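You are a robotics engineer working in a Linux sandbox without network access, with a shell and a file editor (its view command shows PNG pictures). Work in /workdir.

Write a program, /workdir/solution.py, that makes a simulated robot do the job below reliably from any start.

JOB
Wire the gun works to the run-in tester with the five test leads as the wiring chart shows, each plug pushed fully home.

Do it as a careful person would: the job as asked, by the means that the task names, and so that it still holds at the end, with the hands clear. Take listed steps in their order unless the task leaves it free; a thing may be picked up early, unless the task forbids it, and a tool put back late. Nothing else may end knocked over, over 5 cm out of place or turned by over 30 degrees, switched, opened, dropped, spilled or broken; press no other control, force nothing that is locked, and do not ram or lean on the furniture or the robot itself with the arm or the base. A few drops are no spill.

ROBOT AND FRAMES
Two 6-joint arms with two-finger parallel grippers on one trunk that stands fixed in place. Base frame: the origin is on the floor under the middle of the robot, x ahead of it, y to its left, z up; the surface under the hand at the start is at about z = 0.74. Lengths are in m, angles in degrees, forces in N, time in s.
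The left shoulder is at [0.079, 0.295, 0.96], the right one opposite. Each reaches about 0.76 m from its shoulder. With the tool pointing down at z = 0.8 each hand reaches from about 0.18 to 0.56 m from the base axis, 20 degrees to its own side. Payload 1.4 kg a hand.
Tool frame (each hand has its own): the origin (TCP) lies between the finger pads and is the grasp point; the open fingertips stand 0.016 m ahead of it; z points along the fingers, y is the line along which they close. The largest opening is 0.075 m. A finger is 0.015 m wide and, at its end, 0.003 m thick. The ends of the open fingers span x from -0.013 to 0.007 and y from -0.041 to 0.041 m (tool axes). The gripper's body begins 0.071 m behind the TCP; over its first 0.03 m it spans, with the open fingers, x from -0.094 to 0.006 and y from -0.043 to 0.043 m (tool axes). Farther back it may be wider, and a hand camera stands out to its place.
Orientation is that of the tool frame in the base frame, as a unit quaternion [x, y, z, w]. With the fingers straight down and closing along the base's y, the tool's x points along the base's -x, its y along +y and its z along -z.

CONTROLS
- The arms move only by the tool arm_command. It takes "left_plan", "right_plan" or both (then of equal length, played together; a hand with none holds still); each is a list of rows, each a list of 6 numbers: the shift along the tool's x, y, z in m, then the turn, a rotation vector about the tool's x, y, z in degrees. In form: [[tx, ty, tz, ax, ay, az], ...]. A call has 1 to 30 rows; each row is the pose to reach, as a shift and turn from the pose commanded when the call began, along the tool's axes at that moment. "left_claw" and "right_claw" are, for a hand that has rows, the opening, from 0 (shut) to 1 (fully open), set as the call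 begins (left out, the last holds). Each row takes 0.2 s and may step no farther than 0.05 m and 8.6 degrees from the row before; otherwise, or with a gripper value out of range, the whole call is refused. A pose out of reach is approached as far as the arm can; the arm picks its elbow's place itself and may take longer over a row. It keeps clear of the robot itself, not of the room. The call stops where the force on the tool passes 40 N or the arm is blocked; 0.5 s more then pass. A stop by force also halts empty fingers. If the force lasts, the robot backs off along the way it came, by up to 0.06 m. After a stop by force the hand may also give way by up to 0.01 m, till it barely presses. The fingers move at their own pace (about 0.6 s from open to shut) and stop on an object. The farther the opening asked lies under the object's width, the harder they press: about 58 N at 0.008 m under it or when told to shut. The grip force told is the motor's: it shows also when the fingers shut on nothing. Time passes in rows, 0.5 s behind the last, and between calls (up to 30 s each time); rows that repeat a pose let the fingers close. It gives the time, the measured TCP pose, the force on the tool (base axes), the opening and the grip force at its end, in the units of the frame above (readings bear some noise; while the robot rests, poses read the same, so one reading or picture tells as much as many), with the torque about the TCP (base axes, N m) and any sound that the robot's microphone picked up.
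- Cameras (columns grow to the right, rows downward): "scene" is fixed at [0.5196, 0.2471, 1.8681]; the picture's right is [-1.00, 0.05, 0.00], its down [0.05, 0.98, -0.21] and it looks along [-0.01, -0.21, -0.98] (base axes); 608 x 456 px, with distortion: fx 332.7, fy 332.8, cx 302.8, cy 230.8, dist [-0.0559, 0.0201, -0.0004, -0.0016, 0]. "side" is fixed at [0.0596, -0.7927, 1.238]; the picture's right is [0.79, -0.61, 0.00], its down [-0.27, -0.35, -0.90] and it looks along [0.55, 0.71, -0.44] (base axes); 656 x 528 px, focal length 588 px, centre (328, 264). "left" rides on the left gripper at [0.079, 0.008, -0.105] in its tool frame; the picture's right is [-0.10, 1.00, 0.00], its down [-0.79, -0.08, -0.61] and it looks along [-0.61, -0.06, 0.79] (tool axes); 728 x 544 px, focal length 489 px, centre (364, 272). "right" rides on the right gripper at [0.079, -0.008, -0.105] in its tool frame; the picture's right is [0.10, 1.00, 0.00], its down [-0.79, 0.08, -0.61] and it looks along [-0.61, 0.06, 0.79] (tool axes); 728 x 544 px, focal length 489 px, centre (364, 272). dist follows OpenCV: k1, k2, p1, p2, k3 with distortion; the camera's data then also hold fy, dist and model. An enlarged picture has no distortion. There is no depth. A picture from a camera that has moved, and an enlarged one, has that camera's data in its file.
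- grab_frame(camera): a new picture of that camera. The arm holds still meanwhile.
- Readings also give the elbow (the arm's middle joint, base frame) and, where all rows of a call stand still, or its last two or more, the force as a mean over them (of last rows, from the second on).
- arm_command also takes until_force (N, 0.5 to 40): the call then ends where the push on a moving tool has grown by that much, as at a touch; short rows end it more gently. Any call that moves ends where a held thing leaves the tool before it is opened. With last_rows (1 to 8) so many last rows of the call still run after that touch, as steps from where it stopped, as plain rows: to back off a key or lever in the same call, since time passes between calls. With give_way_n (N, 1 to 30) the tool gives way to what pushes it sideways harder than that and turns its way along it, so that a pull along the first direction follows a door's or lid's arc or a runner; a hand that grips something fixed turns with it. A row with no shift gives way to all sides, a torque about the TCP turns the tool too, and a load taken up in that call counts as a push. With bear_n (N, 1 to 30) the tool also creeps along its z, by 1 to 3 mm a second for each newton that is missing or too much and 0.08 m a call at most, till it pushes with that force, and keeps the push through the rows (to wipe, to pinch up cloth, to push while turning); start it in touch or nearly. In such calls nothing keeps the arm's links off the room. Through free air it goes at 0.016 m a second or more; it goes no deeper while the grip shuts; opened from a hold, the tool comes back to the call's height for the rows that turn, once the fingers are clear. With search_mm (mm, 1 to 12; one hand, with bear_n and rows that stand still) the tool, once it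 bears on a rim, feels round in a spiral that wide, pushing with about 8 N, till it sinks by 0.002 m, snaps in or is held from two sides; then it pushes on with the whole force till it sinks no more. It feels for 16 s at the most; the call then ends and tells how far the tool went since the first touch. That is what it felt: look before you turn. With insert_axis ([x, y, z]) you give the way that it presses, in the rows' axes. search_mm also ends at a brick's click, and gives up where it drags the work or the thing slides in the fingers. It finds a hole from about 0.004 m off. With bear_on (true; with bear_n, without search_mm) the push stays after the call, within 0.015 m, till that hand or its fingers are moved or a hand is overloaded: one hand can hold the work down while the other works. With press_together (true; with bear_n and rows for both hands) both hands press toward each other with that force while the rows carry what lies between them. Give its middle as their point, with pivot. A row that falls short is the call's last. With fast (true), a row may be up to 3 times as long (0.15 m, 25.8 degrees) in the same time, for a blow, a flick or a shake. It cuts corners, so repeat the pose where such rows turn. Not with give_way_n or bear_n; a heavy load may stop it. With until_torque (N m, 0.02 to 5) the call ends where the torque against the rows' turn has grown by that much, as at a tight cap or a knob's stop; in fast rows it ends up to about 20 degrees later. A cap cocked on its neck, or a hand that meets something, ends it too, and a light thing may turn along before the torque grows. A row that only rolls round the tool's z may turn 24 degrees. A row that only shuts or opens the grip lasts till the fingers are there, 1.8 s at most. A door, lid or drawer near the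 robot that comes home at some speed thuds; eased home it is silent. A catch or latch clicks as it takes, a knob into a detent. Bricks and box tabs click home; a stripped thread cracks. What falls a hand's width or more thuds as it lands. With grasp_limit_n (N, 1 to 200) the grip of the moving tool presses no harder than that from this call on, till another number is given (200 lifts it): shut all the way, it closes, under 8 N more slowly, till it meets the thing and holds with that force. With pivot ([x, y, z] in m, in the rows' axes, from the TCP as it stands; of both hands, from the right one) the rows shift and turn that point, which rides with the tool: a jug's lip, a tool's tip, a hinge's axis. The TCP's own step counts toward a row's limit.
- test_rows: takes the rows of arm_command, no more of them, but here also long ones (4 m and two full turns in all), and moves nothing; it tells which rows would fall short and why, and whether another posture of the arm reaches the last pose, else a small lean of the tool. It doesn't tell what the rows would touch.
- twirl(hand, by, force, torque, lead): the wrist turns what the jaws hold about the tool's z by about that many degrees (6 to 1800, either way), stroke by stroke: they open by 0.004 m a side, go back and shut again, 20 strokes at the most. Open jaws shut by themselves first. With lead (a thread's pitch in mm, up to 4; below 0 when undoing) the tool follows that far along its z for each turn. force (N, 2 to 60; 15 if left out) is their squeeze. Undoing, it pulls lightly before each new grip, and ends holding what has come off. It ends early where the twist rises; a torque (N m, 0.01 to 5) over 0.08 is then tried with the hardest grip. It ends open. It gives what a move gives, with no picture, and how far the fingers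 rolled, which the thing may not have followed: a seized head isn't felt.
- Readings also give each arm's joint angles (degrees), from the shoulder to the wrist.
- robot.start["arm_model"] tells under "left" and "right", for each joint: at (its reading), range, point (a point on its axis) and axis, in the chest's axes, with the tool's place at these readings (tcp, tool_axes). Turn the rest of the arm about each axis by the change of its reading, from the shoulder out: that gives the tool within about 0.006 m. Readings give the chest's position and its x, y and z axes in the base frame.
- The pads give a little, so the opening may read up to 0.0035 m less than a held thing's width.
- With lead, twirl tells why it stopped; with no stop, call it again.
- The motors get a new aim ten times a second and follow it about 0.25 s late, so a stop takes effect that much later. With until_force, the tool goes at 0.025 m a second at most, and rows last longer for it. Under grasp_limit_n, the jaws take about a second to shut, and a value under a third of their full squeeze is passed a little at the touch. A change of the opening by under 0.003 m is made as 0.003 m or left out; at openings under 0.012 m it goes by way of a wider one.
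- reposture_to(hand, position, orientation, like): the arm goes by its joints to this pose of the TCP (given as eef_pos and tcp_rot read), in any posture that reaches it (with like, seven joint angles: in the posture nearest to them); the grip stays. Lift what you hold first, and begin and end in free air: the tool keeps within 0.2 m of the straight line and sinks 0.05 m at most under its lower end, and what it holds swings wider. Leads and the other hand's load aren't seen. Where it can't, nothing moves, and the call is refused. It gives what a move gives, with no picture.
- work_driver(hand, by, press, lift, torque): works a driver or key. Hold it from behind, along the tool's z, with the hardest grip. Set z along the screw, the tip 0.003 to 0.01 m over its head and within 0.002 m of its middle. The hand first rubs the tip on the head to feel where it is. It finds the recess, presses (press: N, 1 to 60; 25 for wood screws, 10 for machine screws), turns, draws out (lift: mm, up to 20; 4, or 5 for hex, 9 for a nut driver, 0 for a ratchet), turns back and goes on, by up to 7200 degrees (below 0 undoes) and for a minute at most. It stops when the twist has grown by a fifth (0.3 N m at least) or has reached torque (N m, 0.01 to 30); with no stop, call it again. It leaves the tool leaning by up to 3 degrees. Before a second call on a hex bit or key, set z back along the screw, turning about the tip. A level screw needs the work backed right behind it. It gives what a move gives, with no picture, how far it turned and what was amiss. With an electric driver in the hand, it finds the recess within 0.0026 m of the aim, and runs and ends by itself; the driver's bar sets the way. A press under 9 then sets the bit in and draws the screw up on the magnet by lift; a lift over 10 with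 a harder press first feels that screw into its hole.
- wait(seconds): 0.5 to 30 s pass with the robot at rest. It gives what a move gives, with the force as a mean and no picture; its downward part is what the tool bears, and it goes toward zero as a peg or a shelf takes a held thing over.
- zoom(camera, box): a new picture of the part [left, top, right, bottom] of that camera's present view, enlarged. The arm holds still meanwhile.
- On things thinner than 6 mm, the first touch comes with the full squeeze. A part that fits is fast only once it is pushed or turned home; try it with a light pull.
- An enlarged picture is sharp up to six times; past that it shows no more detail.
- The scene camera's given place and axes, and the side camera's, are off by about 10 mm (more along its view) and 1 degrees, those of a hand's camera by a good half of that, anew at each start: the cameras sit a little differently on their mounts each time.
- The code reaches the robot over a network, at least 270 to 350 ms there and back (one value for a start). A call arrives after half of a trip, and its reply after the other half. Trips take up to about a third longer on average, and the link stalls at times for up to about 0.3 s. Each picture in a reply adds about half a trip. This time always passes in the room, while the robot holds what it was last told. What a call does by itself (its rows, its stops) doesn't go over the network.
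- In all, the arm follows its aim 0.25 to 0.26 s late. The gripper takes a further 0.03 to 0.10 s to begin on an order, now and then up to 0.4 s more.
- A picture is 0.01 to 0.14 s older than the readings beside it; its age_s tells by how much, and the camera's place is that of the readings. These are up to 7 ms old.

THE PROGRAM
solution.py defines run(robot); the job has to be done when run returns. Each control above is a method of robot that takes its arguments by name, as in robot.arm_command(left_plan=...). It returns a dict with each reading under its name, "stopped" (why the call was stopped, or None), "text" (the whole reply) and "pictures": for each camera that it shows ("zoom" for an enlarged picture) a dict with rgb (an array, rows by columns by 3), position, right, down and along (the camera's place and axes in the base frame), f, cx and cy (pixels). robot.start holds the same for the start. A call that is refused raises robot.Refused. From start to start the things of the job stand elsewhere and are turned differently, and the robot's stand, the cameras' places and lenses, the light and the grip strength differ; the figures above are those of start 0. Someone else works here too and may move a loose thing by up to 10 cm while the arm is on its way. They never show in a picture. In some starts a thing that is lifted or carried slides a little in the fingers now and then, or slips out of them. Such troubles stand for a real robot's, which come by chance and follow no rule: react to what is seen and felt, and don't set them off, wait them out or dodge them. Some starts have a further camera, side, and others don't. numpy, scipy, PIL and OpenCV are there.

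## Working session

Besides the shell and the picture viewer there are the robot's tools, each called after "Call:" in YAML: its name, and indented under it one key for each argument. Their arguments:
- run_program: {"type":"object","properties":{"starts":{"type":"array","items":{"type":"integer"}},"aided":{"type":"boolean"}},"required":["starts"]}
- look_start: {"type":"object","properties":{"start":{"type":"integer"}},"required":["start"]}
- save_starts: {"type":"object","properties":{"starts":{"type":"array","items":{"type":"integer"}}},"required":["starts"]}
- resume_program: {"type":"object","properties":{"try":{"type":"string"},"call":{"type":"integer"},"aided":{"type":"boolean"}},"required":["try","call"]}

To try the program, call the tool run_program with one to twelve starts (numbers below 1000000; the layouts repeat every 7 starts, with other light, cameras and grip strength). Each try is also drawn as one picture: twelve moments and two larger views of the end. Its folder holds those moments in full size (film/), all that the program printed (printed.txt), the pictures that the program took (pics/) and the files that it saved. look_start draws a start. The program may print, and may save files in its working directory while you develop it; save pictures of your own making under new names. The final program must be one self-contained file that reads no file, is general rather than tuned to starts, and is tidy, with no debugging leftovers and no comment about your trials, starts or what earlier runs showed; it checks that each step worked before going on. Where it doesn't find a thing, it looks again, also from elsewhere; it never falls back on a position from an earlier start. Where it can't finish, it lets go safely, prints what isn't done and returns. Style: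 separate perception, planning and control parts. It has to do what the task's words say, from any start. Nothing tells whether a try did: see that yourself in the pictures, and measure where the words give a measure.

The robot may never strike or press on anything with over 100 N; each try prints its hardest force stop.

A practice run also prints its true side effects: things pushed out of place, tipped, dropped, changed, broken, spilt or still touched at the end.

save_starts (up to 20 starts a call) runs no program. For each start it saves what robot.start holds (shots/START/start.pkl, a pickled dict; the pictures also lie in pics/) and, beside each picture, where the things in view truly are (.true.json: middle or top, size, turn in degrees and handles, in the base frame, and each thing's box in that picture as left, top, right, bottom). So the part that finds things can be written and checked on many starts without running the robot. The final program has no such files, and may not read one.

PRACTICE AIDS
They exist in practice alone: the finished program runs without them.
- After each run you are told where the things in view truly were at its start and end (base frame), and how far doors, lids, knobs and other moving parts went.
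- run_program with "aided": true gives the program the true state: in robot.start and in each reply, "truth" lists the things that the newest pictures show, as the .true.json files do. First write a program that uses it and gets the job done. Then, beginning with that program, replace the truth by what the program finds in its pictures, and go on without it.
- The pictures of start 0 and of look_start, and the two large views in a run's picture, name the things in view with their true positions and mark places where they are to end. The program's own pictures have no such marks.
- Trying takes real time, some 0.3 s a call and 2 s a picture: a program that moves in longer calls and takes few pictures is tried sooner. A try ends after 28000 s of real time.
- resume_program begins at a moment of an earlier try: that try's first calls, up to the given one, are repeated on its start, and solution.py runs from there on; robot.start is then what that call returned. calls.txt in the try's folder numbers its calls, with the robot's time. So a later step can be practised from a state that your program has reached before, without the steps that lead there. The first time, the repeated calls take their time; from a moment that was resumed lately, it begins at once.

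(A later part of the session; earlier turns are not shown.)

Call:
run_program:
  starts: [161,162,163,164,165,166,167,168,169,170,171,172]
  aided: false

```text
start 161: the program ran to its end; ended at 2020 s after 1145 calls; force stops 0; side effects: none; picture: runs/044_start161/film.png
truly, at the start (base frame, m): brown test lead middle [0.541, -0.326, 0.743]; brown plug middle [0.388, -0.349, 0.747], turned 36.0 degrees; brown plug middle [0.388, -0.301, 0.747], turned 40.0 degrees; blue test lead middle [0.532, 0.314, 0.749]; blue plug middle [0.389, 0.269, 0.747], turned 49.0 degrees; blue plug middle [0.378, 0.316, 0.747], turned 11.0 degrees; green test lead middle [0.62, 0.291, 0.743]; green plug middle [0.465, 0.284, 0.747], turned 59.0 degrees; green plug middle [0.471, 0.332, 0.747], turned 52.0 degrees; red test lead middle [0.546, -0.43, 0.743]; red plug middle [0.392, -0.436, 0.747], turned -27.0 degrees; red plug middle [0.397, -0.388, 0.747], turned -69.0 degrees; yellow test lead middle [0.63, 0.448, 0.743]; yellow plug middle [0.48, 0.416, 0.747], turned 3.0 degrees; yellow plug middle [0.477, 0.464, 0.747], turned -59.0 degrees; wiring chart middle [0.692, 0.004, 0.907], turned -89.0 degrees
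truly, at the end (base frame, m): brown test lead middle [0.342, 0.046, 0.754]; brown plug middle [0.467, 0.213, 0.776], turned 90.0 degrees; brown plug middle [0.467, -0.111, 0.776], turned 60.0 degrees; blue test lead middle [0.331, 0.069, 0.752]; blue plug middle [0.467, 0.169, 0.776], turned -79.0 degrees; blue plug middle [0.467, -0.067, 0.776], turned -76.0 degrees; green test lead middle [0.382, -0.053, 0.767]; green plug middle [0.467, -0.199, 0.776], turned -91.0 degrees; green plug middle [0.467, 0.125, 0.776], turned -90.0 degrees; red test lead middle [0.383, -0.077, 0.76]; red plug middle [0.467, 0.081, 0.776], turned -88.0 degrees; red plug middle [0.467, -0.243, 0.776], turned -77.0 degrees; yellow test lead middle [0.342, -0.055, 0.764]; yellow plug middle [0.467, 0.037, 0.776], turned -84.0 degrees; yellow plug middle [0.467, -0.155, 0.776], turned -90.0 degrees
Trying again, as the green lead is no longer where it was.
Trying again, as the green lead is no longer where it was.
Left for later, as no plug of the green lead can be taken.
Trying again, as the green lead would not follow.

start 162: the program ran to its end; ended at 1739 s after 954 calls; force stops 0; side effects: none; picture: runs/044_start162/film.png
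truly, at the start (base frame, m): brown test lead middle [0.588, -0.315, 0.743]; brown plug middle [0.441, -0.362, 0.747], turned 45.0 degrees; brown plug middle [0.433, -0.315, 0.747], turned 49.0 degrees; blue test lead middle [0.534, 0.293, 0.743]; blue plug middle [0.43, 0.186, 0.747], turned -42.0 degrees; blue plug middle [0.429, 0.234, 0.747], turned -5.0 degrees; green test lead middle [0.581, 0.413, 0.743]; green plug middle [0.438, 0.356, 0.747], turned 50.0 degrees; green plug middle [0.427, 0.403, 0.747], turned 54.0 degrees; red test lead middle [0.526, -0.542, 0.743]; red plug middle [0.389, -0.473, 0.747], turned 33.0 degrees; red plug middle [0.417, -0.434, 0.747], turned -72.0 degrees; yellow test lead middle [0.522, 0.527, 0.743]; yellow plug middle [0.381, 0.464, 0.747], turned 15.0 degrees; yellow plug middle [0.368, 0.51, 0.747], turned -47.0 degrees
truly, at the end (base frame, m): brown test lead middle [0.34, 0.049, 0.752]; brown plug middle [0.467, 0.213, 0.776], turned 90.0 degrees; brown plug middle [0.467, -0.111, 0.776], turned 6.0 degrees; blue test lead middle [0.417, 0.023, 0.754]; blue plug middle [0.467, -0.067, 0.776], turned -81.0 degrees; blue plug middle [0.467, 0.169, 0.776], turned -42.0 degrees; green test lead middle [0.386, -0.037, 0.759]; green plug middle [0.467, 0.125, 0.776], turned -73.0 degrees; green plug middle [0.467, -0.199, 0.776], turned -93.0 degrees; red test lead middle [0.356, -0.082, 0.763]; red plug middle [0.467, -0.243, 0.776], turned -75.0 degrees; red plug middle [0.467, 0.081, 0.776], turned -59.0 degrees; yellow test lead middle [0.35, -0.043, 0.768]; yellow plug middle [0.467, 0.037, 0.776], turned -84.0 degrees; yellow plug middle [0.467, -0.155, 0.776], turned -91.0 degrees
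Trying again, as the brown lead would not follow.
Trying again, as the yellow lead is no longer where it was.

start 163: the program ran to its end; ended at 1425 s after 777 calls; force stops 0; side effects: none; picture: runs/044_start163/film.png
truly, at the start (base frame, m): brown test lead middle [0.493, -0.415, 0.744]; brown plug middle [0.361, -0.371, 0.747], turned -52.0 degrees; brown plug middle [0.384, -0.329, 0.747], turned -39.0 degrees; blue test lead middle [0.566, 0.3, 0.743]; blue plug middle [0.406, 0.311, 0.747], turned 83.0 degrees; blue plug middle [0.43, 0.356, 0.747], turned -10.0 degrees; green test lead middle [0.678, 0.343, 0.743]; green plug middle [0.529, 0.302, 0.747], turned 20.0 degrees; green plug middle [0.524, 0.36, 0.747], turned 68.0 degrees; red test lead middle [0.688, -0.357, 0.743]; red plug middle [0.572, -0.459, 0.747], turned 65.0 degrees; red plug middle [0.546, -0.419, 0.747], turned -137.0 degrees; yellow test lead middle [0.536, 0.412, 0.743]; yellow plug middle [0.381, 0.44, 0.747], turned -57.0 degrees; yellow plug middle [0.408, 0.48, 0.747], turned -9.0 degrees
truly, at the end (base frame, m): brown test lead middle [0.365, 0.012, 0.751]; brown plug middle [0.467, 0.213, 0.776], turned 90.0 degrees; brown plug middle [0.467, -0.111, 0.776], turned 17.0 degrees; blue test lead middle [0.391, 0.111, 0.755]; blue plug middle [0.467, 0.169, 0.776], turned -83.0 degrees; blue plug middle [0.467, -0.067, 0.776], turned -59.0 degrees; green test lead middle [0.396, -0.047, 0.759]; green plug middle [0.467, -0.199, 0.776], turned -91.0 degrees; green plug middle [0.467, 0.125, 0.776], turned -101.0 degrees; red test lead middle [0.371, -0.082, 0.761]; red plug middle [0.467, 0.081, 0.776], turned -83.0 degrees; red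 plug middle [0.467, -0.243, 0.776], turned 85.0 degrees; yellow test lead middle [0.356, -0.069, 0.756]; yellow plug middle [0.467, 0.037, 0.776], turned -69.0 degrees; yellow plug middle [0.467, -0.155, 0.776], turned -90.0 degrees

start 164: the program ran to its end; ended at 1345 s after 706 calls; force stops 0; side effects: none; picture: runs/044_start164/film.png
truly, at the start (base frame, m): brown test lead middle [0.571, -0.321, 0.743]; brown plug middle [0.42, -0.353, 0.747], turned 39.0 degrees; brown plug middle [0.418, -0.305, 0.747], turned 43.0 degrees; blue test lead middle [0.571, 0.308, 0.743]; blue plug middle [0.418, 0.323, 0.747], turned 7.0 degrees; blue plug middle [0.43, 0.37, 0.747], turned 64.0 degrees; green test lead middle [0.68, 0.399, 0.744]; green plug middle [0.527, 0.371, 0.747], turned 114.0 degrees; green plug middle [0.528, 0.419, 0.747], turned 18.0 degrees; red test lead middle [0.656, -0.408, 0.743]; red plug middle [0.532, -0.5, 0.747], turned 7.0 degrees; red plug middle [0.51, -0.457, 0.747], turned -35.0 degrees; yellow test lead middle [0.616, 0.459, 0.743]; yellow plug middle [0.465, 0.484, 0.747], turned -25.0 degrees; yellow plug middle [0.478, 0.53, 0.747], turned -109.0 degrees
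truly, at the end (base frame, m): brown test lead middle [0.34, 0.048, 0.752]; brown plug middle [0.467, 0.213, 0.776], turned 89.0 degrees; brown plug middle [0.467, -0.111, 0.776], turned 32.0 degrees; blue test lead middle [0.326, 0.048, 0.752]; blue plug middle [0.467, 0.169, 0.776], turned -73.0 degrees; blue plug middle [0.467, -0.067, 0.776], turned -40.0 degrees; green test lead middle [0.34, -0.035, 0.754]; green plug middle [0.467, 0.125, 0.776], turned -74.0 degrees; green plug middle [0.466, -0.199, 0.776], turned -91.0 degrees; red test lead middle [0.38, -0.079, 0.765]; red plug middle [0.467, 0.081, 0.776], turned -66.0 degrees; red plug middle [0.467, -0.243, 0.776], turned -64.0 degrees; yellow test lead middle [0.354, -0.061, 0.762]; yellow plug middle [0.467, 0.037, 0.776], turned -74.0 degrees; yellow plug middle [0.467, -0.155, 0.777], turned -95.0 degrees

start 165: the program ran to its end; ended at 2327 s after 1203 calls; force stops 0; side effects: none; picture: runs/044_start165/film.png
truly, at the start (base frame, m): brown test lead middle [0.572, -0.324, 0.743]; brown plug middle [0.429, -0.337, 0.747], turned -23.0 degrees; brown plug middle [0.418, -0.29, 0.747], turned 113.0 degrees; blue test lead middle [0.535, 0.282, 0.744]; blue plug middle [0.379, 0.269, 0.747], turned -128.0 degrees; blue plug middle [0.401, 0.312, 0.747], turned -3.0 degrees; green test lead middle [0.557, 0.35, 0.743]; green plug middle [0.407, 0.385, 0.747], turned 26.0 degrees; green plug middle [0.425, 0.43, 0.747], turned 19.0 degrees; red test lead middle [0.587, -0.445, 0.743]; red plug middle [0.442, -0.499, 0.747], turned -9.0 degrees; red plug middle [0.433, -0.452, 0.747], turned -51.0 degrees; yellow test lead middle [0.622, 0.45, 0.743]; yellow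 plug middle [0.485, 0.521, 0.747], turned -36.0 degrees; yellow plug middle [0.513, 0.56, 0.747], turned -99.0 degrees
truly, at the end (base frame, m): brown test lead middle [0.341, 0.058, 0.753]; brown plug middle [0.467, 0.213, 0.776], turned 90.0 degrees; brown plug middle [0.467, -0.111, 0.776], turned -41.0 degrees; blue test lead middle [0.349, 0.053, 0.752]; blue plug middle [0.467, -0.067, 0.776], turned 23.0 degrees; blue plug middle [0.467, 0.169, 0.776], turned -20.0 degrees; green test lead middle [0.435, -0.001, 0.766]; green plug middle [0.467, -0.199, 0.776], turned 90.0 degrees; green plug middle [0.467, 0.125, 0.776], turned 88.0 degrees; red test lead middle [0.424, -0.1, 0.772]; red plug middle [0.465, 0.081, 0.777], turned -89.0 degrees; red plug middle [0.467, -0.243, 0.776], turned -84.0 degrees; yellow test lead middle [0.366, -0.034, 0.76]; yellow plug middle [0.467, -0.155, 0.776], turned -96.0 degrees; yellow plug middle [0.467, 0.037, 0.776], turned -57.0 degrees
Taking the red plug out of the tester, as the red lead seems to be caught behind it.
Taking the red plug out of the tester, as the red lead seems to be caught behind it.
Taking the red plug out of the tester, as the red lead seems to be caught behind it.

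start 166: the program ran to its end; ended at 192 s after 113 calls; force stops 0; side effects: none; picture: runs/044_start166/film.png
truly, at the start (base frame, m): brown test lead middle [0.557, -0.385, 0.743]; brown plug middle [0.406, -0.357, 0.747], turned 65.0 degrees; brown plug middle [0.422, -0.313, 0.747], turned 83.0 degrees; blue test lead middle [0.538, 0.199, 0.773]; blue plug middle [0.413, 0.241, 0.747], turned 74.0 degrees; blue plug middle [0.435, 0.284, 0.747], turned -42.0 degrees; green test lead middle [0.638, 0.323, 0.743]; green plug middle [0.484, 0.333, 0.747], turned 24.0 degrees; green plug middle [0.495, 0.38, 0.747], turned 28.0 degrees; red test lead middle [0.604, -0.435, 0.743]; red plug middle [0.459, -0.489, 0.747], turned 170.0 degrees; red plug middle [0.451, -0.443, 0.747], turned -6.0 degrees; yellow test lead middle [0.522, 0.546, 0.743]; yellow plug middle [0.377, 0.493, 0.747], turned 11.0 degrees; yellow plug middle [0.368, 0.54, 0.747], turned -51.0 degrees
truly, at the end (base frame, m): brown test lead middle [0.557, -0.385, 0.743]; brown plug middle [0.406, -0.357, 0.747], turned 65.0 degrees; brown plug middle [0.422, -0.313, 0.747], turned 83.0 degrees; blue test lead middle [0.538, 0.199, 0.773]; blue plug middle [0.413, 0.241, 0.747], turned 74.0 degrees; blue plug middle [0.435, 0.284, 0.747], turned -42.0 degrees; green test lead middle [0.638, 0.323, 0.743]; green plug middle [0.484, 0.333, 0.747], turned 24.0 degrees; green plug middle [0.495, 0.38, 0.747], turned 28.0 degrees; red test lead middle [0.604, -0.435, 0.743]; red plug middle [0.459, -0.489, 0.747], turned 170.0 degrees; red plug middle [0.451, -0.443, 0.747], turned -6.0 degrees; yellow test lead middle [0.522, 0.546, 0.743]; yellow plug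 middle [0.377, 0.493, 0.747], turned 11.0 degrees; yellow plug middle [0.368, 0.54, 0.747], turned -51.0 degrees
Not done: the wiring was broken off, as the wiring chart could not be read.

start 167: the program ran to its end; ended at 1533 s after 856 calls; force stops 0; side effects: none; picture: runs/044_start167/film.png
truly, at the start (base frame, m): brown test lead middle [0.644, -0.363, 0.743]; brown plug middle [0.49, -0.355, 0.747], turned 46.0 degrees; brown plug middle [0.5, -0.308, 0.747], turned 166.0 degrees; blue test lead middle [0.517, 0.29, 0.743]; blue plug middle [0.419, 0.177, 0.747], turned -52.0 degrees; blue plug middle [0.42, 0.225, 0.747], turned -1.0 degrees; green test lead middle [0.553, 0.428, 0.743]; green plug middle [0.435, 0.329, 0.747], turned 36.0 degrees; green plug middle [0.409, 0.37, 0.747], turned -156.0 degrees; red test lead middle [0.513, -0.281, 0.773]; red plug middle [0.381, -0.337, 0.747], turned 53.0 degrees; red plug middle [0.375, -0.29, 0.747], turned 70.0 degrees; yellow test lead middle [0.544, 0.536, 0.743]; yellow plug middle [0.398, 0.483, 0.747], turned -152.0 degrees; yellow plug middle [0.39, 0.531, 0.747], turned -32.0 degrees; wiring chart middle [0.678, 0.004, 0.907], turned -95.0 degrees
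truly, at the end (base frame, m): brown test lead middle [0.364, 0.046, 0.755]; brown plug middle [0.467, -0.111, 0.776], turned -67.0 degrees; brown plug middle [0.467, 0.213, 0.776], turned 89.0 degrees; blue test lead middle [0.369, 0.039, 0.753]; blue plug middle [0.467, -0.067, 0.776], turned -75.0 degrees; blue plug middle [0.467, 0.169, 0.776], turned -26.0 degrees; green test lead middle [0.386, -0.044, 0.767]; green plug middle [0.467, 0.125, 0.776], turned -42.0 degrees; green plug middle [0.467, -0.199, 0.776], turned -93.0 degrees; red test lead middle [0.339, -0.078, 0.762]; red plug middle [0.467, 0.081, 0.776], turned -58.0 degrees; red plug middle [0.467, -0.243, 0.776], turned 15.0 degrees; yellow test lead middle [0.357, -0.052, 0.759]; yellow plug middle [0.467, 0.037, 0.776], turned -84.0 degrees; yellow plug middle [0.467, -0.155, 0.776], turned -96.0 degrees

start 168: the program ran to its end; ended at 1845 s after 1089 calls; force stops 4, the hardest at 48 N; side effects: none; picture: runs/044_start168/film.png
truly, at the start (base frame, m): brown test lead middle [0.541, -0.326, 0.743]; brown plug middle [0.388, -0.349, 0.747], turned 36.0 degrees; brown plug middle [0.388, -0.301, 0.747], turned 40.0 degrees; blue test lead middle [0.532, 0.314, 0.749]; blue plug middle [0.389, 0.269, 0.747], turned 49.0 degrees; blue plug middle [0.378, 0.316, 0.747], turned 11.0 degrees; green test lead middle [0.62, 0.291, 0.743]; green plug middle [0.465, 0.284, 0.747], turned 59.0 degrees; green plug middle [0.471, 0.332, 0.747], turned 52.0 degrees; red test lead middle [0.546, -0.43, 0.743]; red plug middle [0.392, -0.436, 0.747], turned -27.0 degrees; red plug middle [0.397, -0.388, 0.747], turned -69.0 degrees; yellow test lead middle [0.63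, 0.448, 0.743]; yellow plug middle [0.48, 0.416, 0.747], turned 3.0 degrees; yellow plug middle [0.477, 0.464, 0.747], turned -59.0 degrees
truly, at the end (base frame, m): brown test lead middle [0.339, 0.056, 0.756]; brown plug middle [0.467, 0.213, 0.776], turned 90.0 degrees; brown plug middle [0.467, -0.111, 0.776], turned -19.0 degrees; blue test lead middle [0.337, 0.082, 0.756]; blue plug middle [0.467, 0.169, 0.776], turned -80.0 degrees; blue plug middle [0.467, -0.067, 0.776], turned -73.0 degrees; green test lead middle [0.392, -0.042, 0.769]; green plug middle [0.467, -0.199, 0.776], turned -91.0 degrees; green plug middle [0.467, 0.125, 0.776], turned -80.0 degrees; red test lead middle [0.389, -0.07, 0.762]; red plug middle [0.467, 0.081, 0.776], turned -85.0 degrees; red plug middle [0.467, -0.243, 0.776], turned -61.0 degrees; yellow test lead middle [0.323, -0.049, 0.754]; yellow plug middle [0.467, -0.155, 0.776], turned -96.0 degrees; yellow plug middle [0.467, 0.037, 0.776], turned -94.0 degrees
Trying again, as the blue plug cannot be made out.
Trying again, as the green plug has tipped in the fingers.
Trying again, as the yellow plug is not properly between the fingers.
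Trying again, as the left hand is held back.
Trying again, as the left hand is held back.
Trying again, as the yellow lead is no longer where it was.

start 169: the program ran to its end; ended at 1557 s after 867 calls; force stops 0; side effects: none; picture: runs/044_start169/film.png
truly, at the start (base frame, m): brown test lead middle [0.588, -0.315, 0.743]; brown plug middle [0.441, -0.362, 0.747], turned 45.0 degrees; brown plug middle [0.433, -0.315, 0.747], turned 49.0 degrees; blue test lead middle [0.534, 0.293, 0.743]; blue plug middle [0.43, 0.186, 0.747], turned -42.0 degrees; blue plug middle [0.429, 0.234, 0.747], turned -5.0 degrees; green test lead middle [0.581, 0.413, 0.743]; green plug middle [0.438, 0.356, 0.747], turned 50.0 degrees; green plug middle [0.427, 0.403, 0.747], turned 54.0 degrees; red test lead middle [0.526, -0.542, 0.743]; red plug middle [0.389, -0.472, 0.747], turned 33.0 degrees; red plug middle [0.417, -0.434, 0.747], turned -72.0 degrees; yellow test lead middle [0.522, 0.527, 0.743]; yellow plug middle [0.381, 0.464, 0.747], turned 15.0 degrees; yellow plug middle [0.368, 0.51, 0.747], turned -47.0 degrees
truly, at the end (base frame, m): brown test lead middle [0.34, 0.053, 0.752]; brown plug middle [0.467, 0.213, 0.776], turned 89.0 degrees; brown plug middle [0.467, -0.111, 0.776], turned -72.0 degrees; blue test lead middle [0.418, 0.034, 0.753]; blue plug middle [0.467, -0.067, 0.776], turned -80.0 degrees; blue plug middle [0.467, 0.169, 0.776], turned -86.0 degrees; green test lead middle [0.377, -0.046, 0.763]; green plug middle [0.467, 0.125, 0.776], turned -30.0 degrees; green plug middle [0.467, -0.199, 0.776], turned -92.0 degrees; red test lead middle [0.351, -0.079, 0.766]; red plug middle [0.467, -0.243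, 0.776], turned -78.0 degrees; red plug middle [0.467, 0.081, 0.776], turned -85.0 degrees; yellow test lead middle [0.35, -0.05, 0.771]; yellow plug middle [0.467, 0.037, 0.776], turned -91.0 degrees; yellow plug middle [0.467, -0.155, 0.776], turned -93.0 degrees
Trying again, as the left hand is held back.
Trying again, as the left hand is held back.
Trying again, as the green lead is no longer where it was.

start 170: the program ran to its end; ended at 1630 s after 919 calls; force stops 0; side effects: none; picture: runs/044_start170/film.png
truly, at the start (base frame, m): brown test lead middle [0.493, -0.415, 0.744]; brown plug middle [0.361, -0.371, 0.747], turned -52.0 degrees; brown plug middle [0.384, -0.329, 0.747], turned -39.0 degrees; blue test lead middle [0.566, 0.3, 0.743]; blue plug middle [0.406, 0.311, 0.747], turned 83.0 degrees; blue plug middle [0.43, 0.356, 0.747], turned -10.0 degrees; green test lead middle [0.678, 0.343, 0.743]; green plug middle [0.529, 0.302, 0.747], turned 20.0 degrees; green plug middle [0.524, 0.361, 0.747], turned 68.0 degrees; red test lead middle [0.688, -0.357, 0.743]; red plug middle [0.572, -0.459, 0.747], turned 65.0 degrees; red plug middle [0.547, -0.419, 0.747], turned -137.0 degrees; yellow test lead middle [0.536, 0.412, 0.743]; yellow plug middle [0.381, 0.441, 0.747], turned -57.0 degrees; yellow plug middle [0.408, 0.48, 0.747], turned -9.0 degrees
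truly, at the end (base frame, m): brown test lead middle [0.368, 0.008, 0.751]; brown plug middle [0.467, 0.213, 0.776], turned 90.0 degrees; brown plug middle [0.467, -0.111, 0.776], turned 32.0 degrees; blue test lead middle [0.417, 0.119, 0.758]; blue plug middle [0.467, 0.169, 0.776], turned -78.0 degrees; blue plug middle [0.467, -0.066, 0.776], turned -73.0 degrees; green test lead middle [0.36, -0.035, 0.768]; green plug middle [0.467, -0.199, 0.776], turned -92.0 degrees; green plug middle [0.467, 0.125, 0.776], turned -71.0 degrees; red test lead middle [0.372, -0.083, 0.76]; red plug middle [0.467, 0.081, 0.776], turned -84.0 degrees; red plug middle [0.467, -0.243, 0.776], turned 87.0 degrees; yellow test lead middle [0.347, -0.072, 0.762]; yellow plug middle [0.467, 0.037, 0.776], turned -74.0 degrees; yellow plug middle [0.467, -0.155, 0.776], turned -89.0 degrees
Trying again, as the blue plug has tipped in the fingers.
Trying again, as the green plug has tipped in the fingers.

start 171: the program ran to its end; ended at 1308 s after 694 calls; force stops 0; side effects: none; picture: runs/044_start171/film.png
truly, at the start (base frame, m): brown test lead middle [0.571, -0.322, 0.743]; brown plug middle [0.42, -0.353, 0.747], turned 39.0 degrees; brown plug middle [0.418, -0.305, 0.747], turned 43.0 degrees; blue test lead middle [0.571, 0.308, 0.743]; blue plug middle [0.418, 0.323, 0.747], turned 7.0 degrees; blue plug middle [0.43, 0.37, 0.747], turned 64.0 degrees; green test lead middle [0.68, 0.399, 0.744]; green plug middle [0.527, 0.371, 0.747], turned 114.0 degrees; green plug middle [0.528, 0.419, 0.747], turned 18.0 degrees; red test lead middle [0.656, -0.408, 0.743]; red plug middle [0.532, -0.5, 0.747], turned 7.0 degrees; red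 plug middle [0.51, -0.457, 0.747], turned -35.0 degrees; yellow test lead middle [0.616, 0.459, 0.743]; yellow plug middle [0.465, 0.484, 0.747], turned -25.0 degrees; yellow plug middle [0.478, 0.53, 0.747], turned -109.0 degrees
truly, at the end (base frame, m): brown test lead middle [0.34, 0.048, 0.752]; brown plug middle [0.467, 0.213, 0.776], turned 89.0 degrees; brown plug middle [0.467, -0.111, 0.776], turned 46.0 degrees; blue test lead middle [0.326, 0.048, 0.752]; blue plug middle [0.467, 0.169, 0.776], turned -76.0 degrees; blue plug middle [0.467, -0.067, 0.776], turned -55.0 degrees; green test lead middle [0.34, -0.038, 0.753]; green plug middle [0.467, 0.125, 0.776], turned -75.0 degrees; green plug middle [0.467, -0.199, 0.776], turned -90.0 degrees; red test lead middle [0.38, -0.08, 0.766]; red plug middle [0.467, 0.081, 0.776], turned -77.0 degrees; red plug middle [0.467, -0.243, 0.776], turned -67.0 degrees; yellow test lead middle [0.354, -0.062, 0.762]; yellow plug middle [0.467, 0.037, 0.776], turned -75.0 degrees; yellow plug middle [0.467, -0.155, 0.776], turned -95.0 degrees

start 172: the program ran to its end; ended at 2930 s after 1580 calls; force stops 2, the hardest at 44 N; side effects: none; picture: runs/044_start172/film.png
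truly, at the start (base frame, m): brown test lead middle [0.573, -0.324, 0.743]; brown plug middle [0.429, -0.336, 0.747], turned -23.0 degrees; brown plug middle [0.419, -0.29, 0.747], turned 113.0 degrees; blue test lead middle [0.535, 0.282, 0.744]; blue plug middle [0.379, 0.269, 0.747], turned -128.0 degrees; blue plug middle [0.401, 0.312, 0.747], turned -3.0 degrees; green test lead middle [0.557, 0.35, 0.743]; green plug middle [0.407, 0.385, 0.747], turned 26.0 degrees; green plug middle [0.425, 0.43, 0.747], turned 19.0 degrees; red test lead middle [0.587, -0.445, 0.743]; red plug middle [0.442, -0.499, 0.747], turned -9.0 degrees; red plug middle [0.433, -0.452, 0.747], turned -51.0 degrees; yellow test lead middle [0.622, 0.451, 0.743]; yellow plug middle [0.485, 0.521, 0.747], turned -36.0 degrees; yellow plug middle [0.513, 0.56, 0.747], turned -99.0 degrees
truly, at the end (base frame, m): brown test lead middle [0.341, 0.059, 0.753]; brown plug middle [0.467, 0.213, 0.776], turned 89.0 degrees; brown plug middle [0.467, -0.111, 0.776], turned -36.0 degrees; blue test lead middle [0.349, 0.052, 0.753]; blue plug middle [0.467, -0.067, 0.776], turned 14.0 degrees; blue plug middle [0.467, 0.169, 0.776], turned 47.0 degrees; green test lead middle [0.437, 0.003, 0.768]; green plug middle [0.467, -0.199, 0.776], turned 90.0 degrees; green plug middle [0.467, 0.125, 0.776], turned 88.0 degrees; red test lead middle [0.338, -0.086, 0.754]; red plug middle [0.464, 0.081, 0.776], turned -95.0 degrees; red plug middle [0.467, -0.243, 0.776], turned 86.0 degrees; yellow test lead middle [0.372, -0.028, 0.762]; yellow plug middle [0.467, -0.155, 0.776], turned -91.0 degrees; yellow plug middle [0.467, 0.037, 0.776], turned -68.0 degrees
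Taking the red plug out of the tester, as the red lead seems to be caught behind it.
Taking the red plug out of the tester, as the red lead seems to be caught behind it.
Taking the red plug out of the tester, as the red lead seems to be caught behind it.
Not done: the red lead is not plugged fully home in the tester.
```

```bash
cd /workdir && ls src && wc -l src/*.py && for s in 165 166 172; do echo == $s; ls runs/044_start$s; ls runs/044_start$s/pics | wc -l; cat runs/044_start$s/printed.txt; done; cp solution.py tmp/solution_044.py; cat sheet.py; cat sub.py; cat final.sh build.sh
```

```text
a_geometry.py
b_panels.py
c_plugs.py
d_calib.py
e_bench.py
f_chart.py
g_plan.py
h_arm.py
i_survey.py
j_skills.py
k_job.py
   237 src/a_geometry.py
   267 src/b_panels.py
   172 src/c_plugs.py
    88 src/d_calib.py
   217 src/e_bench.py
    99 src/f_chart.py
   310 src/g_plan.py
   220 src/h_arm.py
   121 src/i_survey.py
   308 src/j_skills.py
   260 src/k_job.py
  2299 total
== 165
calls.txt
film
film.png
pics
printed.txt
solution.py
862
Taking the red plug out of the tester, as the red lead seems to be caught behind it.
Taking the red plug out of the tester, as the red lead seems to be caught behind it.
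Taking the red plug out of the tester, as the red lead seems to be caught behind it.
== 166
calls.txt
film
film.png
pics
printed.txt
solution.py
108
Not done: the wiring was broken off, as the wiring chart could not be read.
== 172
calls.txt
film
film.png
pics
printed.txt
solution.py
1154
Taking the red plug out of the tester, as the red lead seems to be caught behind it.
Taking the red plug out of the tester, as the red lead seems to be caught behind it.
Taking the red plug out of the tester, as the red lead seems to be caught behind it.
Not done: the red lead is not plugged fully home in the tester.
import sys,cv2,numpy as np
# usage: sheet.py cols width files...
cols=int(sys.argv[1]);w=int(sys.argv[2]);h=int(w*544/728)
ims=[]
for f in sys.argv[3:]:
    im=cv2.imread(f);s=min(w/im.shape[1],h/im.shape[0]);im=cv2.resize(im,None,fx=s,fy=s,interpolation=cv2.INTER_AREA)
    c=np.zeros((h,w,3),np.uint8);c[:im.shape[0],:im.shape[1]]=im[:h,:w]
    cv2.putText(c,f.split('/')[-1][:-4],(3,14),0,.5,(0,255,255),1);ims.append(c)
while len(ims)%cols:ims.append(ims[0]*0)
cv2.imwrite('/workdir/tmp/a.png',np.vstack([np.hstack(ims[i:i+cols]) for i in range(0,len(ims),cols)]))
def sub(f,a,b):
    f='/workdir/'+f;s=open(f).read();assert a in s,(f,a);open(f,'w').write(s.replace(a,b))
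def cut(f,a,b,new):
    f='/workdir/'+f;s=open(f).read();i=s.index(a);j=s.index(b,i) if b else len(s);open(f,'w').write(s[:i]+new+s[j:])
#!/bin/bash
# builds the self-contained program into $1
cd /workdir; ./build.sh
python - "$1" <<'PY'
import re,sys
s=open('core.py').read()
s=s.replace('def note(*words):\n    pass\n\n\n','')
s=re.sub(r'(?m)^ +note\(.*\n','',s)
s=re.sub(r'\n{4,}','\n\n\n',s)
s=re.sub(r'\n+(# ={20,}\n# [A-Z][^\n]*\n)',lambda m:'\n\n\n'+m[1] if not m[1].split('\n')[1].startswith('# =') else m[0],s)
open(sys.argv[1],'w').write(s)
PY
#!/bin/bash
cd /workdir; cat src/*.py > core.py
```

View /workdir/runs/044_start166/film.png

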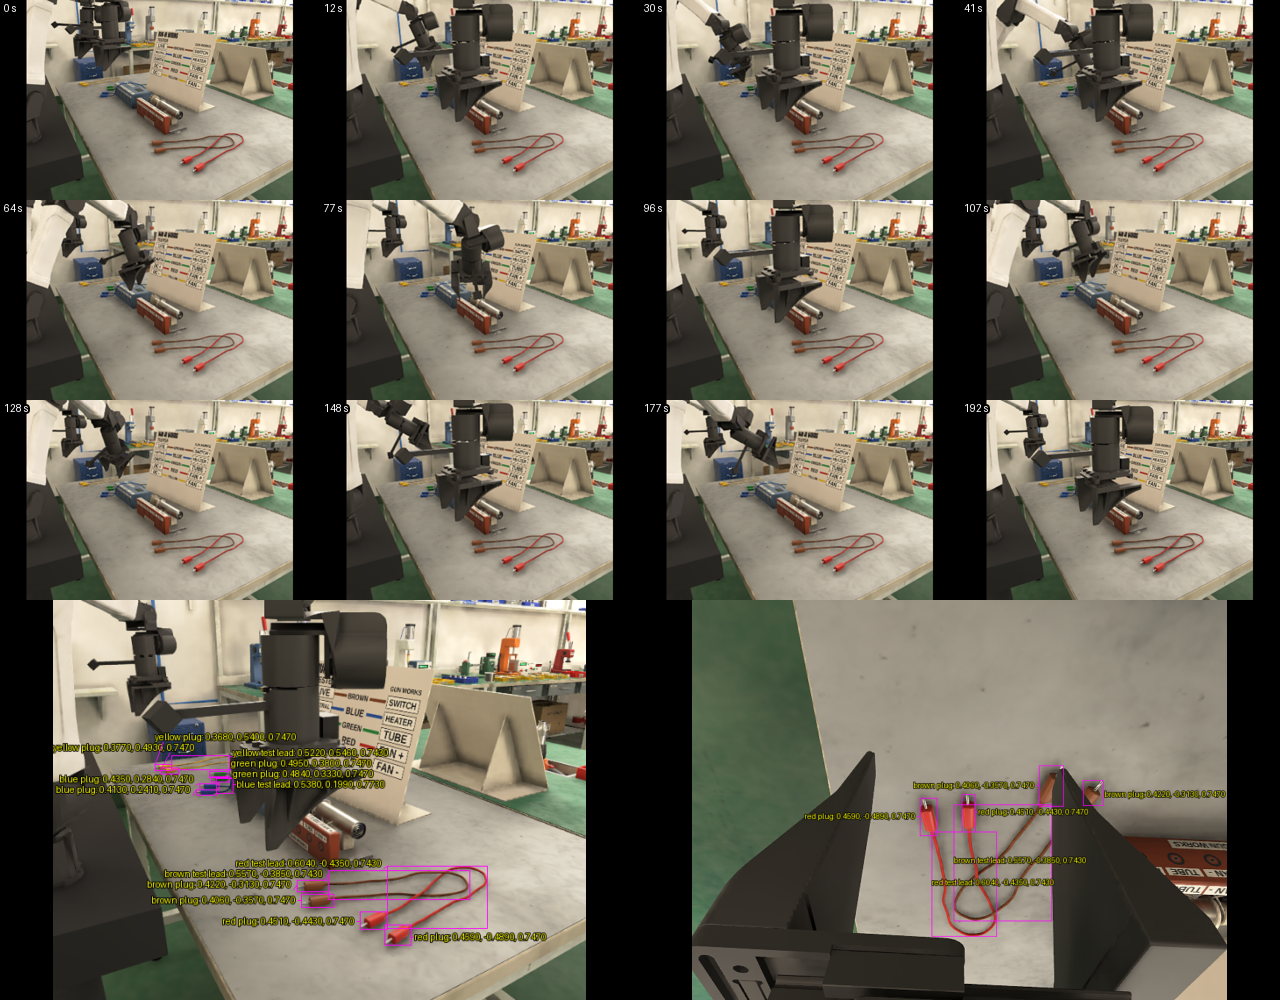

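```bash
cd /workdir && cat src/a_geometry.py src/f_chart.py src/i_survey.py
```

```text
"""Wires the gun works to the run-in tester with the five test leads."""

from contextlib import contextmanager, suppress
from functools import cached_property
from itertools import chain, product, takewhile

import cv2
import numpy as np
from scipy import ndimage
from scipy.optimize import least_squares, linear_sum_assignment
from scipy.spatial.transform import Rotation

# =============================================================================
# Geometry
# =============================================================================

X, Y, Z = np.eye(3)
TOOL_DOWN = np.diag([-1.0, 1.0, -1.0])


def pose(position=(0, 0, 0), rotation=np.eye(3)):
    result = np.eye(4)
    result[:3, :3] = rotation
    result[:3, 3] = position
    return result


def inverse(frame):
    return pose(-frame[:3, :3].T @ frame[:3, 3], frame[:3, :3].T)


def apply(frame, points):
    return np.asarray(points, float) @ frame[:3, :3].T + frame[:3, 3]


def shifted(frame, offset):
    """The frame moved by an offset given in base axes."""
    return pose(frame[:3, 3] + offset, frame[:3, :3])


def turn(vector):
    return cv2.Rodrigues(np.asarray(vector, float))[0]


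def turn_vector(rotation):
    return Rotation.from_matrix(rotation).as_rotvec()


def small_pose(values):
    """A pose from a shift and a rotation vector."""
    return pose(values[:3], turn(values[3:6]))


def pose_error(frame, reference):
    """Shift and rotation vector, in base axes, from the reference to the frame."""
    return np.r_[frame[:3, 3] - reference[:3, 3],
                 turn_vector(frame[:3, :3] @ reference[:3, :3].T)]


def yawed(degrees):
    return turn(np.radians(degrees) * Z)


def rolled(frame, degrees):
    """The frame turned about its own x axis."""
    return frame @ pose(rotation=turn(np.radians(degrees) * X))


def pitched(frame, degrees, about=(0, 0, 0)):
    """The frame with its x axis tipped down, about a point given in it."""
    return frame @ pose(about, turn(np.radians(degrees) * Y)) @ pose(np.negative(about))


def pitch_of(direction):
    return np.degrees(np.arcsin(-direction[2]))


def yaw_of(direction):
    return np.degrees(np.arctan2(direction[1], direction[0]))


def level(frame):
    """The frame with only its turn about the vertical left."""
    return pose(frame[:3, 3], yawed(yaw_of(frame[:, 0])))


def wrap(degrees):
    return (degrees + 180.0) % 360.0 - 180.0


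def unit(vector):
    return vector / np.linalg.norm(vector, axis=-1, keepdims=True)


def box_corners(low, high):
    """A box's corners, indexed by their side along x, y and z."""
    return np.stack(np.meshgrid(*zip(low, high), indexing="ij"), -1)


def lattice(corners, counts):
    """Points spread evenly through the solid that eight corners span."""
    shares = [np.linspace([1.0, 0.0], [0.0, 1.0], count) for count in counts]
    return np.einsum("ai,bj,ck,ijkx->abcx", *shares, corners).reshape(-1, 3)


def box_distance(points, frame, low, high):
    """How far points lie outside a box; negative inside it."""
    local = apply(inverse(frame), points)
    beyond = np.maximum(np.subtract(low, local), local - high)
    return np.linalg.norm(np.maximum(beyond, 0), axis=-1) + np.minimum(beyond.max(-1), 0)


def tool_rotation(heading, tilt=0.0, lean=0.0):
    """The camera faces the heading, the fingers tilt toward it and lean about it."""
    return Rotation.from_euler("ZXY", [heading, lean, -tilt], degrees=True).as_matrix() @ TOOL_DOWN


def tool_angles(rotation):
    heading, lean, pitch = Rotation.from_matrix(rotation @ TOOL_DOWN).as_euler("ZXY", degrees=True)
    return np.array([heading, -pitch, lean])


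def line(start, end, speed):
    """Poses for rows along a straight line that eases in and out."""
    angles = tool_angles(start[:3, :3])
    swing = tool_angles(end[:3, :3]) - angles
    shift = end[:3, 3] - start[:3, 3]
    rows = max(np.linalg.norm(shift) / (0.2 * speed), np.abs(swing).sum() / 8.0)
    pace = np.ones(int(np.ceil(rows)) + 1)
    pace[[0, -1]] = 0.5
    return [pose(start[:3, 3] + share * shift, tool_rotation(*(angles + share * swing)))
            for share in np.cumsum(pace) / pace.sum()]


def leg_of(frames, frame):
    """The number of the leg, of a path through these frames, that a frame lies nearest to."""
    corners = np.array([corner[:3, 3] for corner in frames])
    to_corners = np.linalg.norm(corners - frame[:3, 3], axis=1)
    return int(np.argmin(to_corners[:-1] + to_corners[1:] - np.linalg.norm(np.diff(corners, axis=0), axis=1)))


# A finger's sections: z, front x and thickness.
FINGER_SECTIONS = ((0.015, -0.007, 0.003), (-0.009, -0.030, 0.008), (-0.031, -0.050, 0.016),
                   (-0.041, -0.062, 0.021), (-0.055, -0.094, 0.027), (-0.08, -0.094, 0.033))
HAND_BOXES = (((-0.094, -0.047, -0.101), (0.012, 0.047, -0.062)),           # body, wrist, camera
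              ((-0.075, -0.035, -0.180), (0.012, 0.035, -0.101)),
              ((0.010, -0.026, -0.130), (0.100, 0.026, -0.095)))


def gripper_parts(gap):
    """The hand's convex parts as points in the tool's frame, its camera last."""
    parts = []
    for side in (-1, 1):
        for sections in zip(FINGER_SECTIONS, FINGER_SECTIONS[1:]):
            corners = [[[(x, side * (gap / 2 + y), z) for y in (0, thickness)] for x in (front, 0.006)]
                       for z, front, thickness in sections]
            parts.append(lattice(np.array(corners), (4, 6, 2)))
    return parts + [lattice(box_corners(*box), (6, 6, 4)) for box in HAND_BOXES]


class Kinematics:
    """One arm's joints, from the robot's own arm model."""

    def __init__(self, model, chest):
        self.used = [i for i, axis in enumerate(model["axis"]) if np.linalg.norm(axis) > 0.5]
        self.home = np.array(model["at"])[self.used]
        self.limits = np.array(model["range"])[self.used]
        self.axes = unit(np.array(model["axis"])[self.used]) @ chest[:3, :3].T
        self.points = apply(chest, np.array(model["point"])[self.used])
        tool_axes = Rotation.from_matrix(np.array(model["tool_axes"]).T).as_matrix()
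        self.tool = chest @ pose(model["tcp"], tool_axes)

    def chain(self, joints):
        """The tool's pose with every joint's axis and a point on it."""
        frame, axes, points = np.eye(4), [], []
        for axis, point, angle in zip(self.axes, self.points, np.radians(joints - self.home)):
            axes.append(frame[:3, :3] @ axis)
            points.append(apply(frame, point))
            rotation = turn(axis * angle)
            frame = frame @ pose(point - rotation @ point, rotation)
        return frame @ self.tool, np.array(axes), np.array(points)

    def jacobian(self, joints, point=(0, 0, 0)):
        """Shift and turn, per radian of each joint, of a point given in the tool's frame."""
        tool, axes, points = self.chain(joints)
        return np.c_[np.cross(axes, apply(tool, point) - points), axes].T

    def bearing(self, points):
        """The direction, in degrees, in which points lie from the shoulder."""
        return yaw_of((np.asarray(points)[..., :2] - self.points[0, :2]).T)

    def swung_up(self, frame, height):
        """The pose that lifting the whole arm about its shoulder to a height makes of a frame."""
        shoulder = np.r_[self.points[0, :2], self.points[1, 2]]
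        reach = frame[:3, 3] - shoulder
        angle = np.arcsin((height - shoulder[2]) / np.linalg.norm(reach)) - np.arcsin(unit(reach)[2])
        return pose(shoulder, turn(max(angle, 0.0) * unit(np.cross(reach, Z)))) @ pose(reach, frame[:3, :3])

    def solve(self, target, seed=None):
        """Joint angles for a pose, whatever their limits, or None out of reach."""
        joints = np.array([self.bearing(target[:3, 3]), 30, 90, 50, 90, 0] if seed is None else seed)
        weights = np.array([1, 1, 1, 0.2, 0.2, 0.2])
        for _ in range(30):
            tool, axes, points = self.chain(joints)
            error = pose_error(target, tool) * weights
            if np.linalg.norm(error) < 1e-4:
                joints[5] = wrap(joints[5])
                return joints
            jacobian = np.c_[np.cross(axes, tool[:3, 3] - points), axes].T * weights[:, None]
            change = np.linalg.solve(jacobian.T @ jacobian + 1e-5 * np.eye(6), jacobian.T @ error)
            joints = joints + np.degrees(change * min(1.0, 0.5 / np.abs(change).max()))
            joints[2] = max(joints[2], 20.0)
        return None

    def room(self, joints):
        """Degrees left to the nearest joint limit or to a stretched elbow."""
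        if joints is None:
            return -90.0
        to_limits = np.minimum(joints - self.limits[:, 0], self.limits[:, 1] - joints)
        return min(to_limits.min(), joints[2] - 35.0)

    def reaches(self, target, margin=4.0):
        return self.room(self.solve(target)) > margin

    def follows(self, frames, joints, least_room):
        """Whether the arm can go through these poses, starting from these joint angles."""
        for frame in frames:
            joints = self.solve(frame, joints)
            if self.room(joints) < least_room:
                return False
        return True

    def sweep(self, start, end):
        """Poses for rows that turn all joints evenly from one set of angles to another."""
        count = int(np.abs(end - start).sum() / 7.0) + 2
        return [self.chain(start + (end - start) * share)[0] for share in np.arange(1, count + 1) / count]



# =============================================================================
# Perception: the wiring chart
# Each row has a socket's name, two bars in a lead's colour, and a socket's name.
# The names are compared, as pictures, with the labels on the panels.
# =============================================================================

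NAME_SPANS = {"tester": (-2.71, -1.41), "gun works": (1.52, 2.83)}      # with the bars' middles at -1 and 1
NAME_HALF_HEIGHT = 0.3      # in rows
PATCH_SHAPE = (52, 200)
WORD_SIZE = (96, 20)


def word_picture(patch):
    """The print on a light patch, cut out and normalised; None where part of it is missing."""
    ink = np.clip(1 - patch / np.percentile(patch, 85), 0, 1)
    if np.isnan(patch).any() or np.percentile(ink, 97) < 0.15:
        return None
    dark = ink > 0.55 * np.percentile(ink, 97)
    rows, columns = np.flatnonzero(dark.mean(1) > 0.08), np.flatnonzero(dark.mean(0) > 0.05)
    if len(rows) < 10 or len(columns) < 10:
        return None
    word = cv2.resize(ink[rows[0]:rows[-1] + 1, columns[0]:columns[-1] + 1], WORD_SIZE, interpolation=cv2.INTER_AREA)
    word = cv2.GaussianBlur(word, (0, 0), 1.2)
    return unit((word - word.mean()).ravel())


def read_labels(sightings):
    """Pictures of a panel's five labels, from (view, the panel's pose in it) pairs."""
    y, z = np.meshgrid(np.linspace(0.95, -0.95, PATCH_SHAPE[1]) * LABEL_HALF_WIDTH,
                       np.linspace(0.85, -0.85, PATCH_SHAPE[0]) * LABEL_HALF_HEIGHT + LABEL_RISE)
    labels = []
    for offset in SOCKET_OFFSETS:
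        grid = np.stack([0 * y, y + offset, z], -1)
        patches = [sample(view.rgb.mean(2), view.project(grid, panel)) for view, panel in sightings]
        patches = [patch / np.percentile(patch, 85) for patch in patches if not np.isnan(patch).any()]
        label = word_picture(np.median(patches, axis=0)) if patches else None
        labels.append(np.zeros(np.prod(WORD_SIZE)) if label is None else label)
    return np.array(labels)


def find_bars(view, colour):
    """The middles of a colour's two bars in the picture, the tester's first; None unless both show."""
    paper = np.float32((view.hsv[..., 1] < 0.26) & (view.hsv[..., 2] > 0.2) & (view.hidden == 0))
    solid = cv2.morphologyEx(np.uint8(lead_mask(view, colour)), cv2.MORPH_OPEN, np.ones((3, 3)))
    bars = []
    for outline in cv2.findContours(solid, cv2.RETR_EXTERNAL, cv2.CHAIN_APPROX_NONE)[0]:
        middle, sides, angle = cv2.minAreaRect(outline)
        along, across = yawed(angle + 90 * (sides[1] > sides[0]))[:2, :2].T
        beside = (middle + np.outer(np.linspace(-0.4, 0.4, 9), max(sides) * along)[:, None]
                  + np.outer([-1, 1], (min(sides) / 2 + 4) * across))
        if max(sides) > max(15, 2.5 * min(sides)) and np.nan_to_num(sample(paper, beside)).mean() > 0.8:
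            bars.append((np.add(middle, 0.5), max(sides), along))
    pairs = [(first, second) for first, length, along in bars for second, other, _ in bars
             if first[0] > second[0] and 0.65 < length / other < 1.55
             and 0.9 < np.linalg.norm(first - second) / (length + other) < 2.2
             and abs(unit(first - second) @ along) > 0.98]
    return pairs[0] if len(pairs) == 1 else None


def read_rows(view):
    """Pictures of the names that a view of the chart shows whole, by (colour, panel)."""
    bars = {colour: pair for colour in LEAD_COLOURS if (pair := find_bars(view, colour))}
    ordered = sorted(bars, key=lambda colour: -np.mean(bars[colour], axis=0)[1])
    for colours in filter(lambda colours: len(colours) > 3, (ordered, ordered[1:], ordered[:-1])):
        seen = np.array([bars[colour] for colour in colours])
        drawn = np.dstack(np.meshgrid([-1.0, 1.0], np.arange(len(colours))))
        sheet = cv2.findHomography(drawn.reshape(-1, 2), seen.reshape(-1, 2))[0]
        if sheet is not None and np.abs(cv2.perspectiveTransform(drawn, sheet) - seen).max() < 1.0:
            break
    else:
        return {}
    grey, names = np.where(view.hidden > 0, np.nan, view.rgb.mean(2)), {}
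    for colour, kind in product(ordered, NAME_SPANS):
        row = ordered.index(colour) - ordered.index(colours[0])
        grid = np.dstack(np.meshgrid(np.linspace(*NAME_SPANS[kind], PATCH_SHAPE[1]),
                                     np.linspace(-1, 1, PATCH_SHAPE[0]) * NAME_HALF_HEIGHT + row))
        names[colour, kind] = word_picture(sample(grey, cv2.perspectiveTransform(grid, sheet)))
    return {end: name for end, name in names.items() if name is not None}


def match_names(readings, labels):
    """For each lead and panel the socket's number, or None while the readings leave a doubt.

    Each socket takes one plug, so one unclear name on a panel follows from the other four.
    """
    wiring = {colour: {} for colour in LEAD_COLOURS}
    for kind, pictures in labels.items():
        likeness = np.array([np.max([pictures @ names[colour, kind] for names in readings if (colour, kind) in names]
                                    or [np.zeros(len(pictures))], axis=0) for colour in LEAD_COLOURS])
        rows, numbers = linear_sum_assignment(likeness, maximize=True)
        clear = likeness[rows, numbers] > np.maximum(np.sort(likeness, axis=1)[:, -2] + 0.15, 0.7)
        note("names", kind, likeness[rows, numbers].round(2))
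        if clear.sum() < len(clear) - 1:
            return None
        for colour, number in zip(LEAD_COLOURS, numbers):
            wiring[colour][kind] = int(number)
    return wiring

# =============================================================================
# Control: getting to know the bench
# =============================================================================

OWN_PANEL = {"left": "tester", "right": "gun works"}
OWN_VIEWS = ((0, 25, 0, 0.22), (0, 5, 0, 0.25), (50, 20, 0, 0.26), (50, 35, -20, 0.26), (0, 38, -20, 0.25),
             (-30, 30, 25, 0.27), (-65, 35, 0, 0.30), (-55, 15, 0, 0.27))
ACROSS_VIEWS = ((-45, 25, -5, 0.29), (-25, 30, -15, 0.26), (0, 30, -35, 0.25), (15, 10, -30, 0.27))
LEAST_SIGHTINGS = 7
CHART_MIDDLE = np.array([0.24, 0.03, 0.125])        # from between the panels
CHART_VIEWS = ((-5, 0.46, 0, 0), (-5, 0.46, 0, -0.05), (-5, 0.46, 0, 0.05), (-20, 0.42, 0.04, 0),
               (0, 0.40, -0.05, -0.03), (-10, 0.36, 0.05, 0.03))       # heading, distance, aside, rise


class Unfinished(Exception):
    """A step that cannot be carried through."""


def park(arm):
    arm.travel(arm.parked)


def discover_panel(arm, kind):
    for x, y in ((0.40, 0.13), (0.33, 0.13), (0.40, 0.0), (0.40, 0.26), (0.40, -0.1), (0.30, 0.0)):
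        arm.move(pose([x, arm.side * y, 0.93], tool_rotation(0, 25)), opening=FULL_OPENING)
        shot = arm.shoot()
        arm.balance = colour_balance(shot.picture["rgb"])
        panel = locate_panel(arm.view(shot), kind)
        if panel is not None:
            return level(panel)
    raise Unfinished(f"the {kind} was not found")


def tour_panels(arm, panels, farther):
    """Pictures of both panels from many postures, each with the panel that it is meant to show."""
    shots = []
    for kind in sorted(panels, key=lambda kind: kind != OWN_PANEL[arm.hand]):
        for heading, tilt, lean, distance in OWN_VIEWS if kind == OWN_PANEL[arm.hand] else ACROSS_VIEWS:
            rotation = panels[kind][:3, :3] @ tool_rotation(arm.side * heading, tilt, arm.side * lean)
            target = arm.viewpoint(panels[kind][:3, 3], rotation, distance + farther, row=130)
            if arm.path([target], 0.22):
                arm.move(target)
                shots.append((arm.shoot(), kind))
    park(arm)
    return shots


def study_panels(arm, panels):
    """The panels as the arm's camera saw them in its pictures, and where these show the fingertips."""
    shots, sightings = [], []
    for farther in (0.0, 0.04, 0.02):
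        latest = tour_panels(arm, panels, farther)
        shots += [shot for shot, _ in latest]
        arm.balance = np.median([colour_balance(shot.picture["rgb"]) for shot in shots], axis=0)
        for shot, kind in latest:
            view = arm.view(shot)
            panel = sight_panel(view, kind, panels[kind])
            if panel is not None:
                sightings.append((shot, kind, inverse(view.camera) @ panel))
        fingers = np.percentile([shot.picture["rgb"] for shot in shots], 85, axis=0)
        fingertips = find_fingertips(View(dict(shots[0].picture, rgb=fingers), np.eye(4), 1.0))
        if len(sightings) >= LEAST_SIGHTINGS and fingertips is not None:
            return sightings, (shots[0], fingertips)
    raise Unfinished(f"the {arm.hand} camera could not be set against the panels")


def survey(arms):
    """Finds both panels and their labels, and learns from them how each arm's readings are off."""
    panels, sightings, fingertips, labels = {}, [], [], {}
    park(arms["left"])
    for hand in ("right", "left"):
        panels[OWN_PANEL[hand]] = discover_panel(arms[hand], OWN_PANEL[hand])
        if hand == "right":
            park(arms[hand])
    for hand in HANDS:
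        seen, tips = study_panels(arms[hand], panels)
        sightings += seen
        fingertips.append(tips)
    calibrate({hand: arm.model for hand, arm in arms.items()}, panels, sightings, fingertips)
    for kind, panel in panels.items():
        views = [(arms[shot.hand].view(shot), seen) for shot, shown, seen in sightings if shown == kind]
        labels[kind] = read_labels([(view, view.camera @ seen) for view, seen in views
                                    if np.linalg.norm(pose_error(view.camera @ seen, panel)[:3]) < SOCKET_PITCH / 3])
    return panels, labels


def read_chart(arms, panels, labels):
    """Looks at the chart from one place after another until it is clear which lead goes where."""
    middle = np.mean([panel[:3, 3] for panel in panels.values()], axis=0) + CHART_MIDDLE
    readings = []
    for arm in arms.values():
        for heading, distance, aside, rise in CHART_VIEWS:
            target = arm.viewpoint(middle + [0, aside, rise], tool_rotation(arm.side * heading, 58), distance, 125)
            if arm.path([target], 0.22):
                arm.move(target, opening=FULL_OPENING)
                readings.append(read_rows(arm.look()))
                if wiring := match_names(readings, labels):
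                    park(arm)
                    return wiring
        park(arm)
    raise Unfinished("the wiring chart could not be read")


SCAN_POSES = ((0.26, 0.42, 0.94, 0, -10, 0.075), (0.37, 0.48, 0.97, 0, 0, 0.0),     # x, y, z, heading,
              (0.45, 0.40, 0.96, 0, 8, 0.075), (0.38, 0.16, 0.97, 0, 0, 0.0),       # tilt, opening
              (0.28, 0.10, 0.94, 0, -10, 0.075))
SEARCH_POSES = ((0.40, 0.03, 0.89, -15, 12, 0.075), (0.41, 0.19, 0.89, 15, 12, 0.075),
                (0.50, 0.30, 0.92, -40, 0, 0.075), (0.33, 0.30, 0.90, -60, -10, 0.075))


def scan(arm, bench, poses):
    """Looks over the arm's half of the bench from these poses."""
    for x, y, z, heading, tilt, opening in poses:
        target = pose([x, arm.side * y, z], tool_rotation(arm.side * heading, tilt))
        if arm.kinematics.reaches(target):
            arm.travel(target, opening=opening)
            bench.absorb(arm.look())
    if poses is SCAN_POSES:
        bench.outline_top()
    bench.scanned.add((arm.hand, poses))
```

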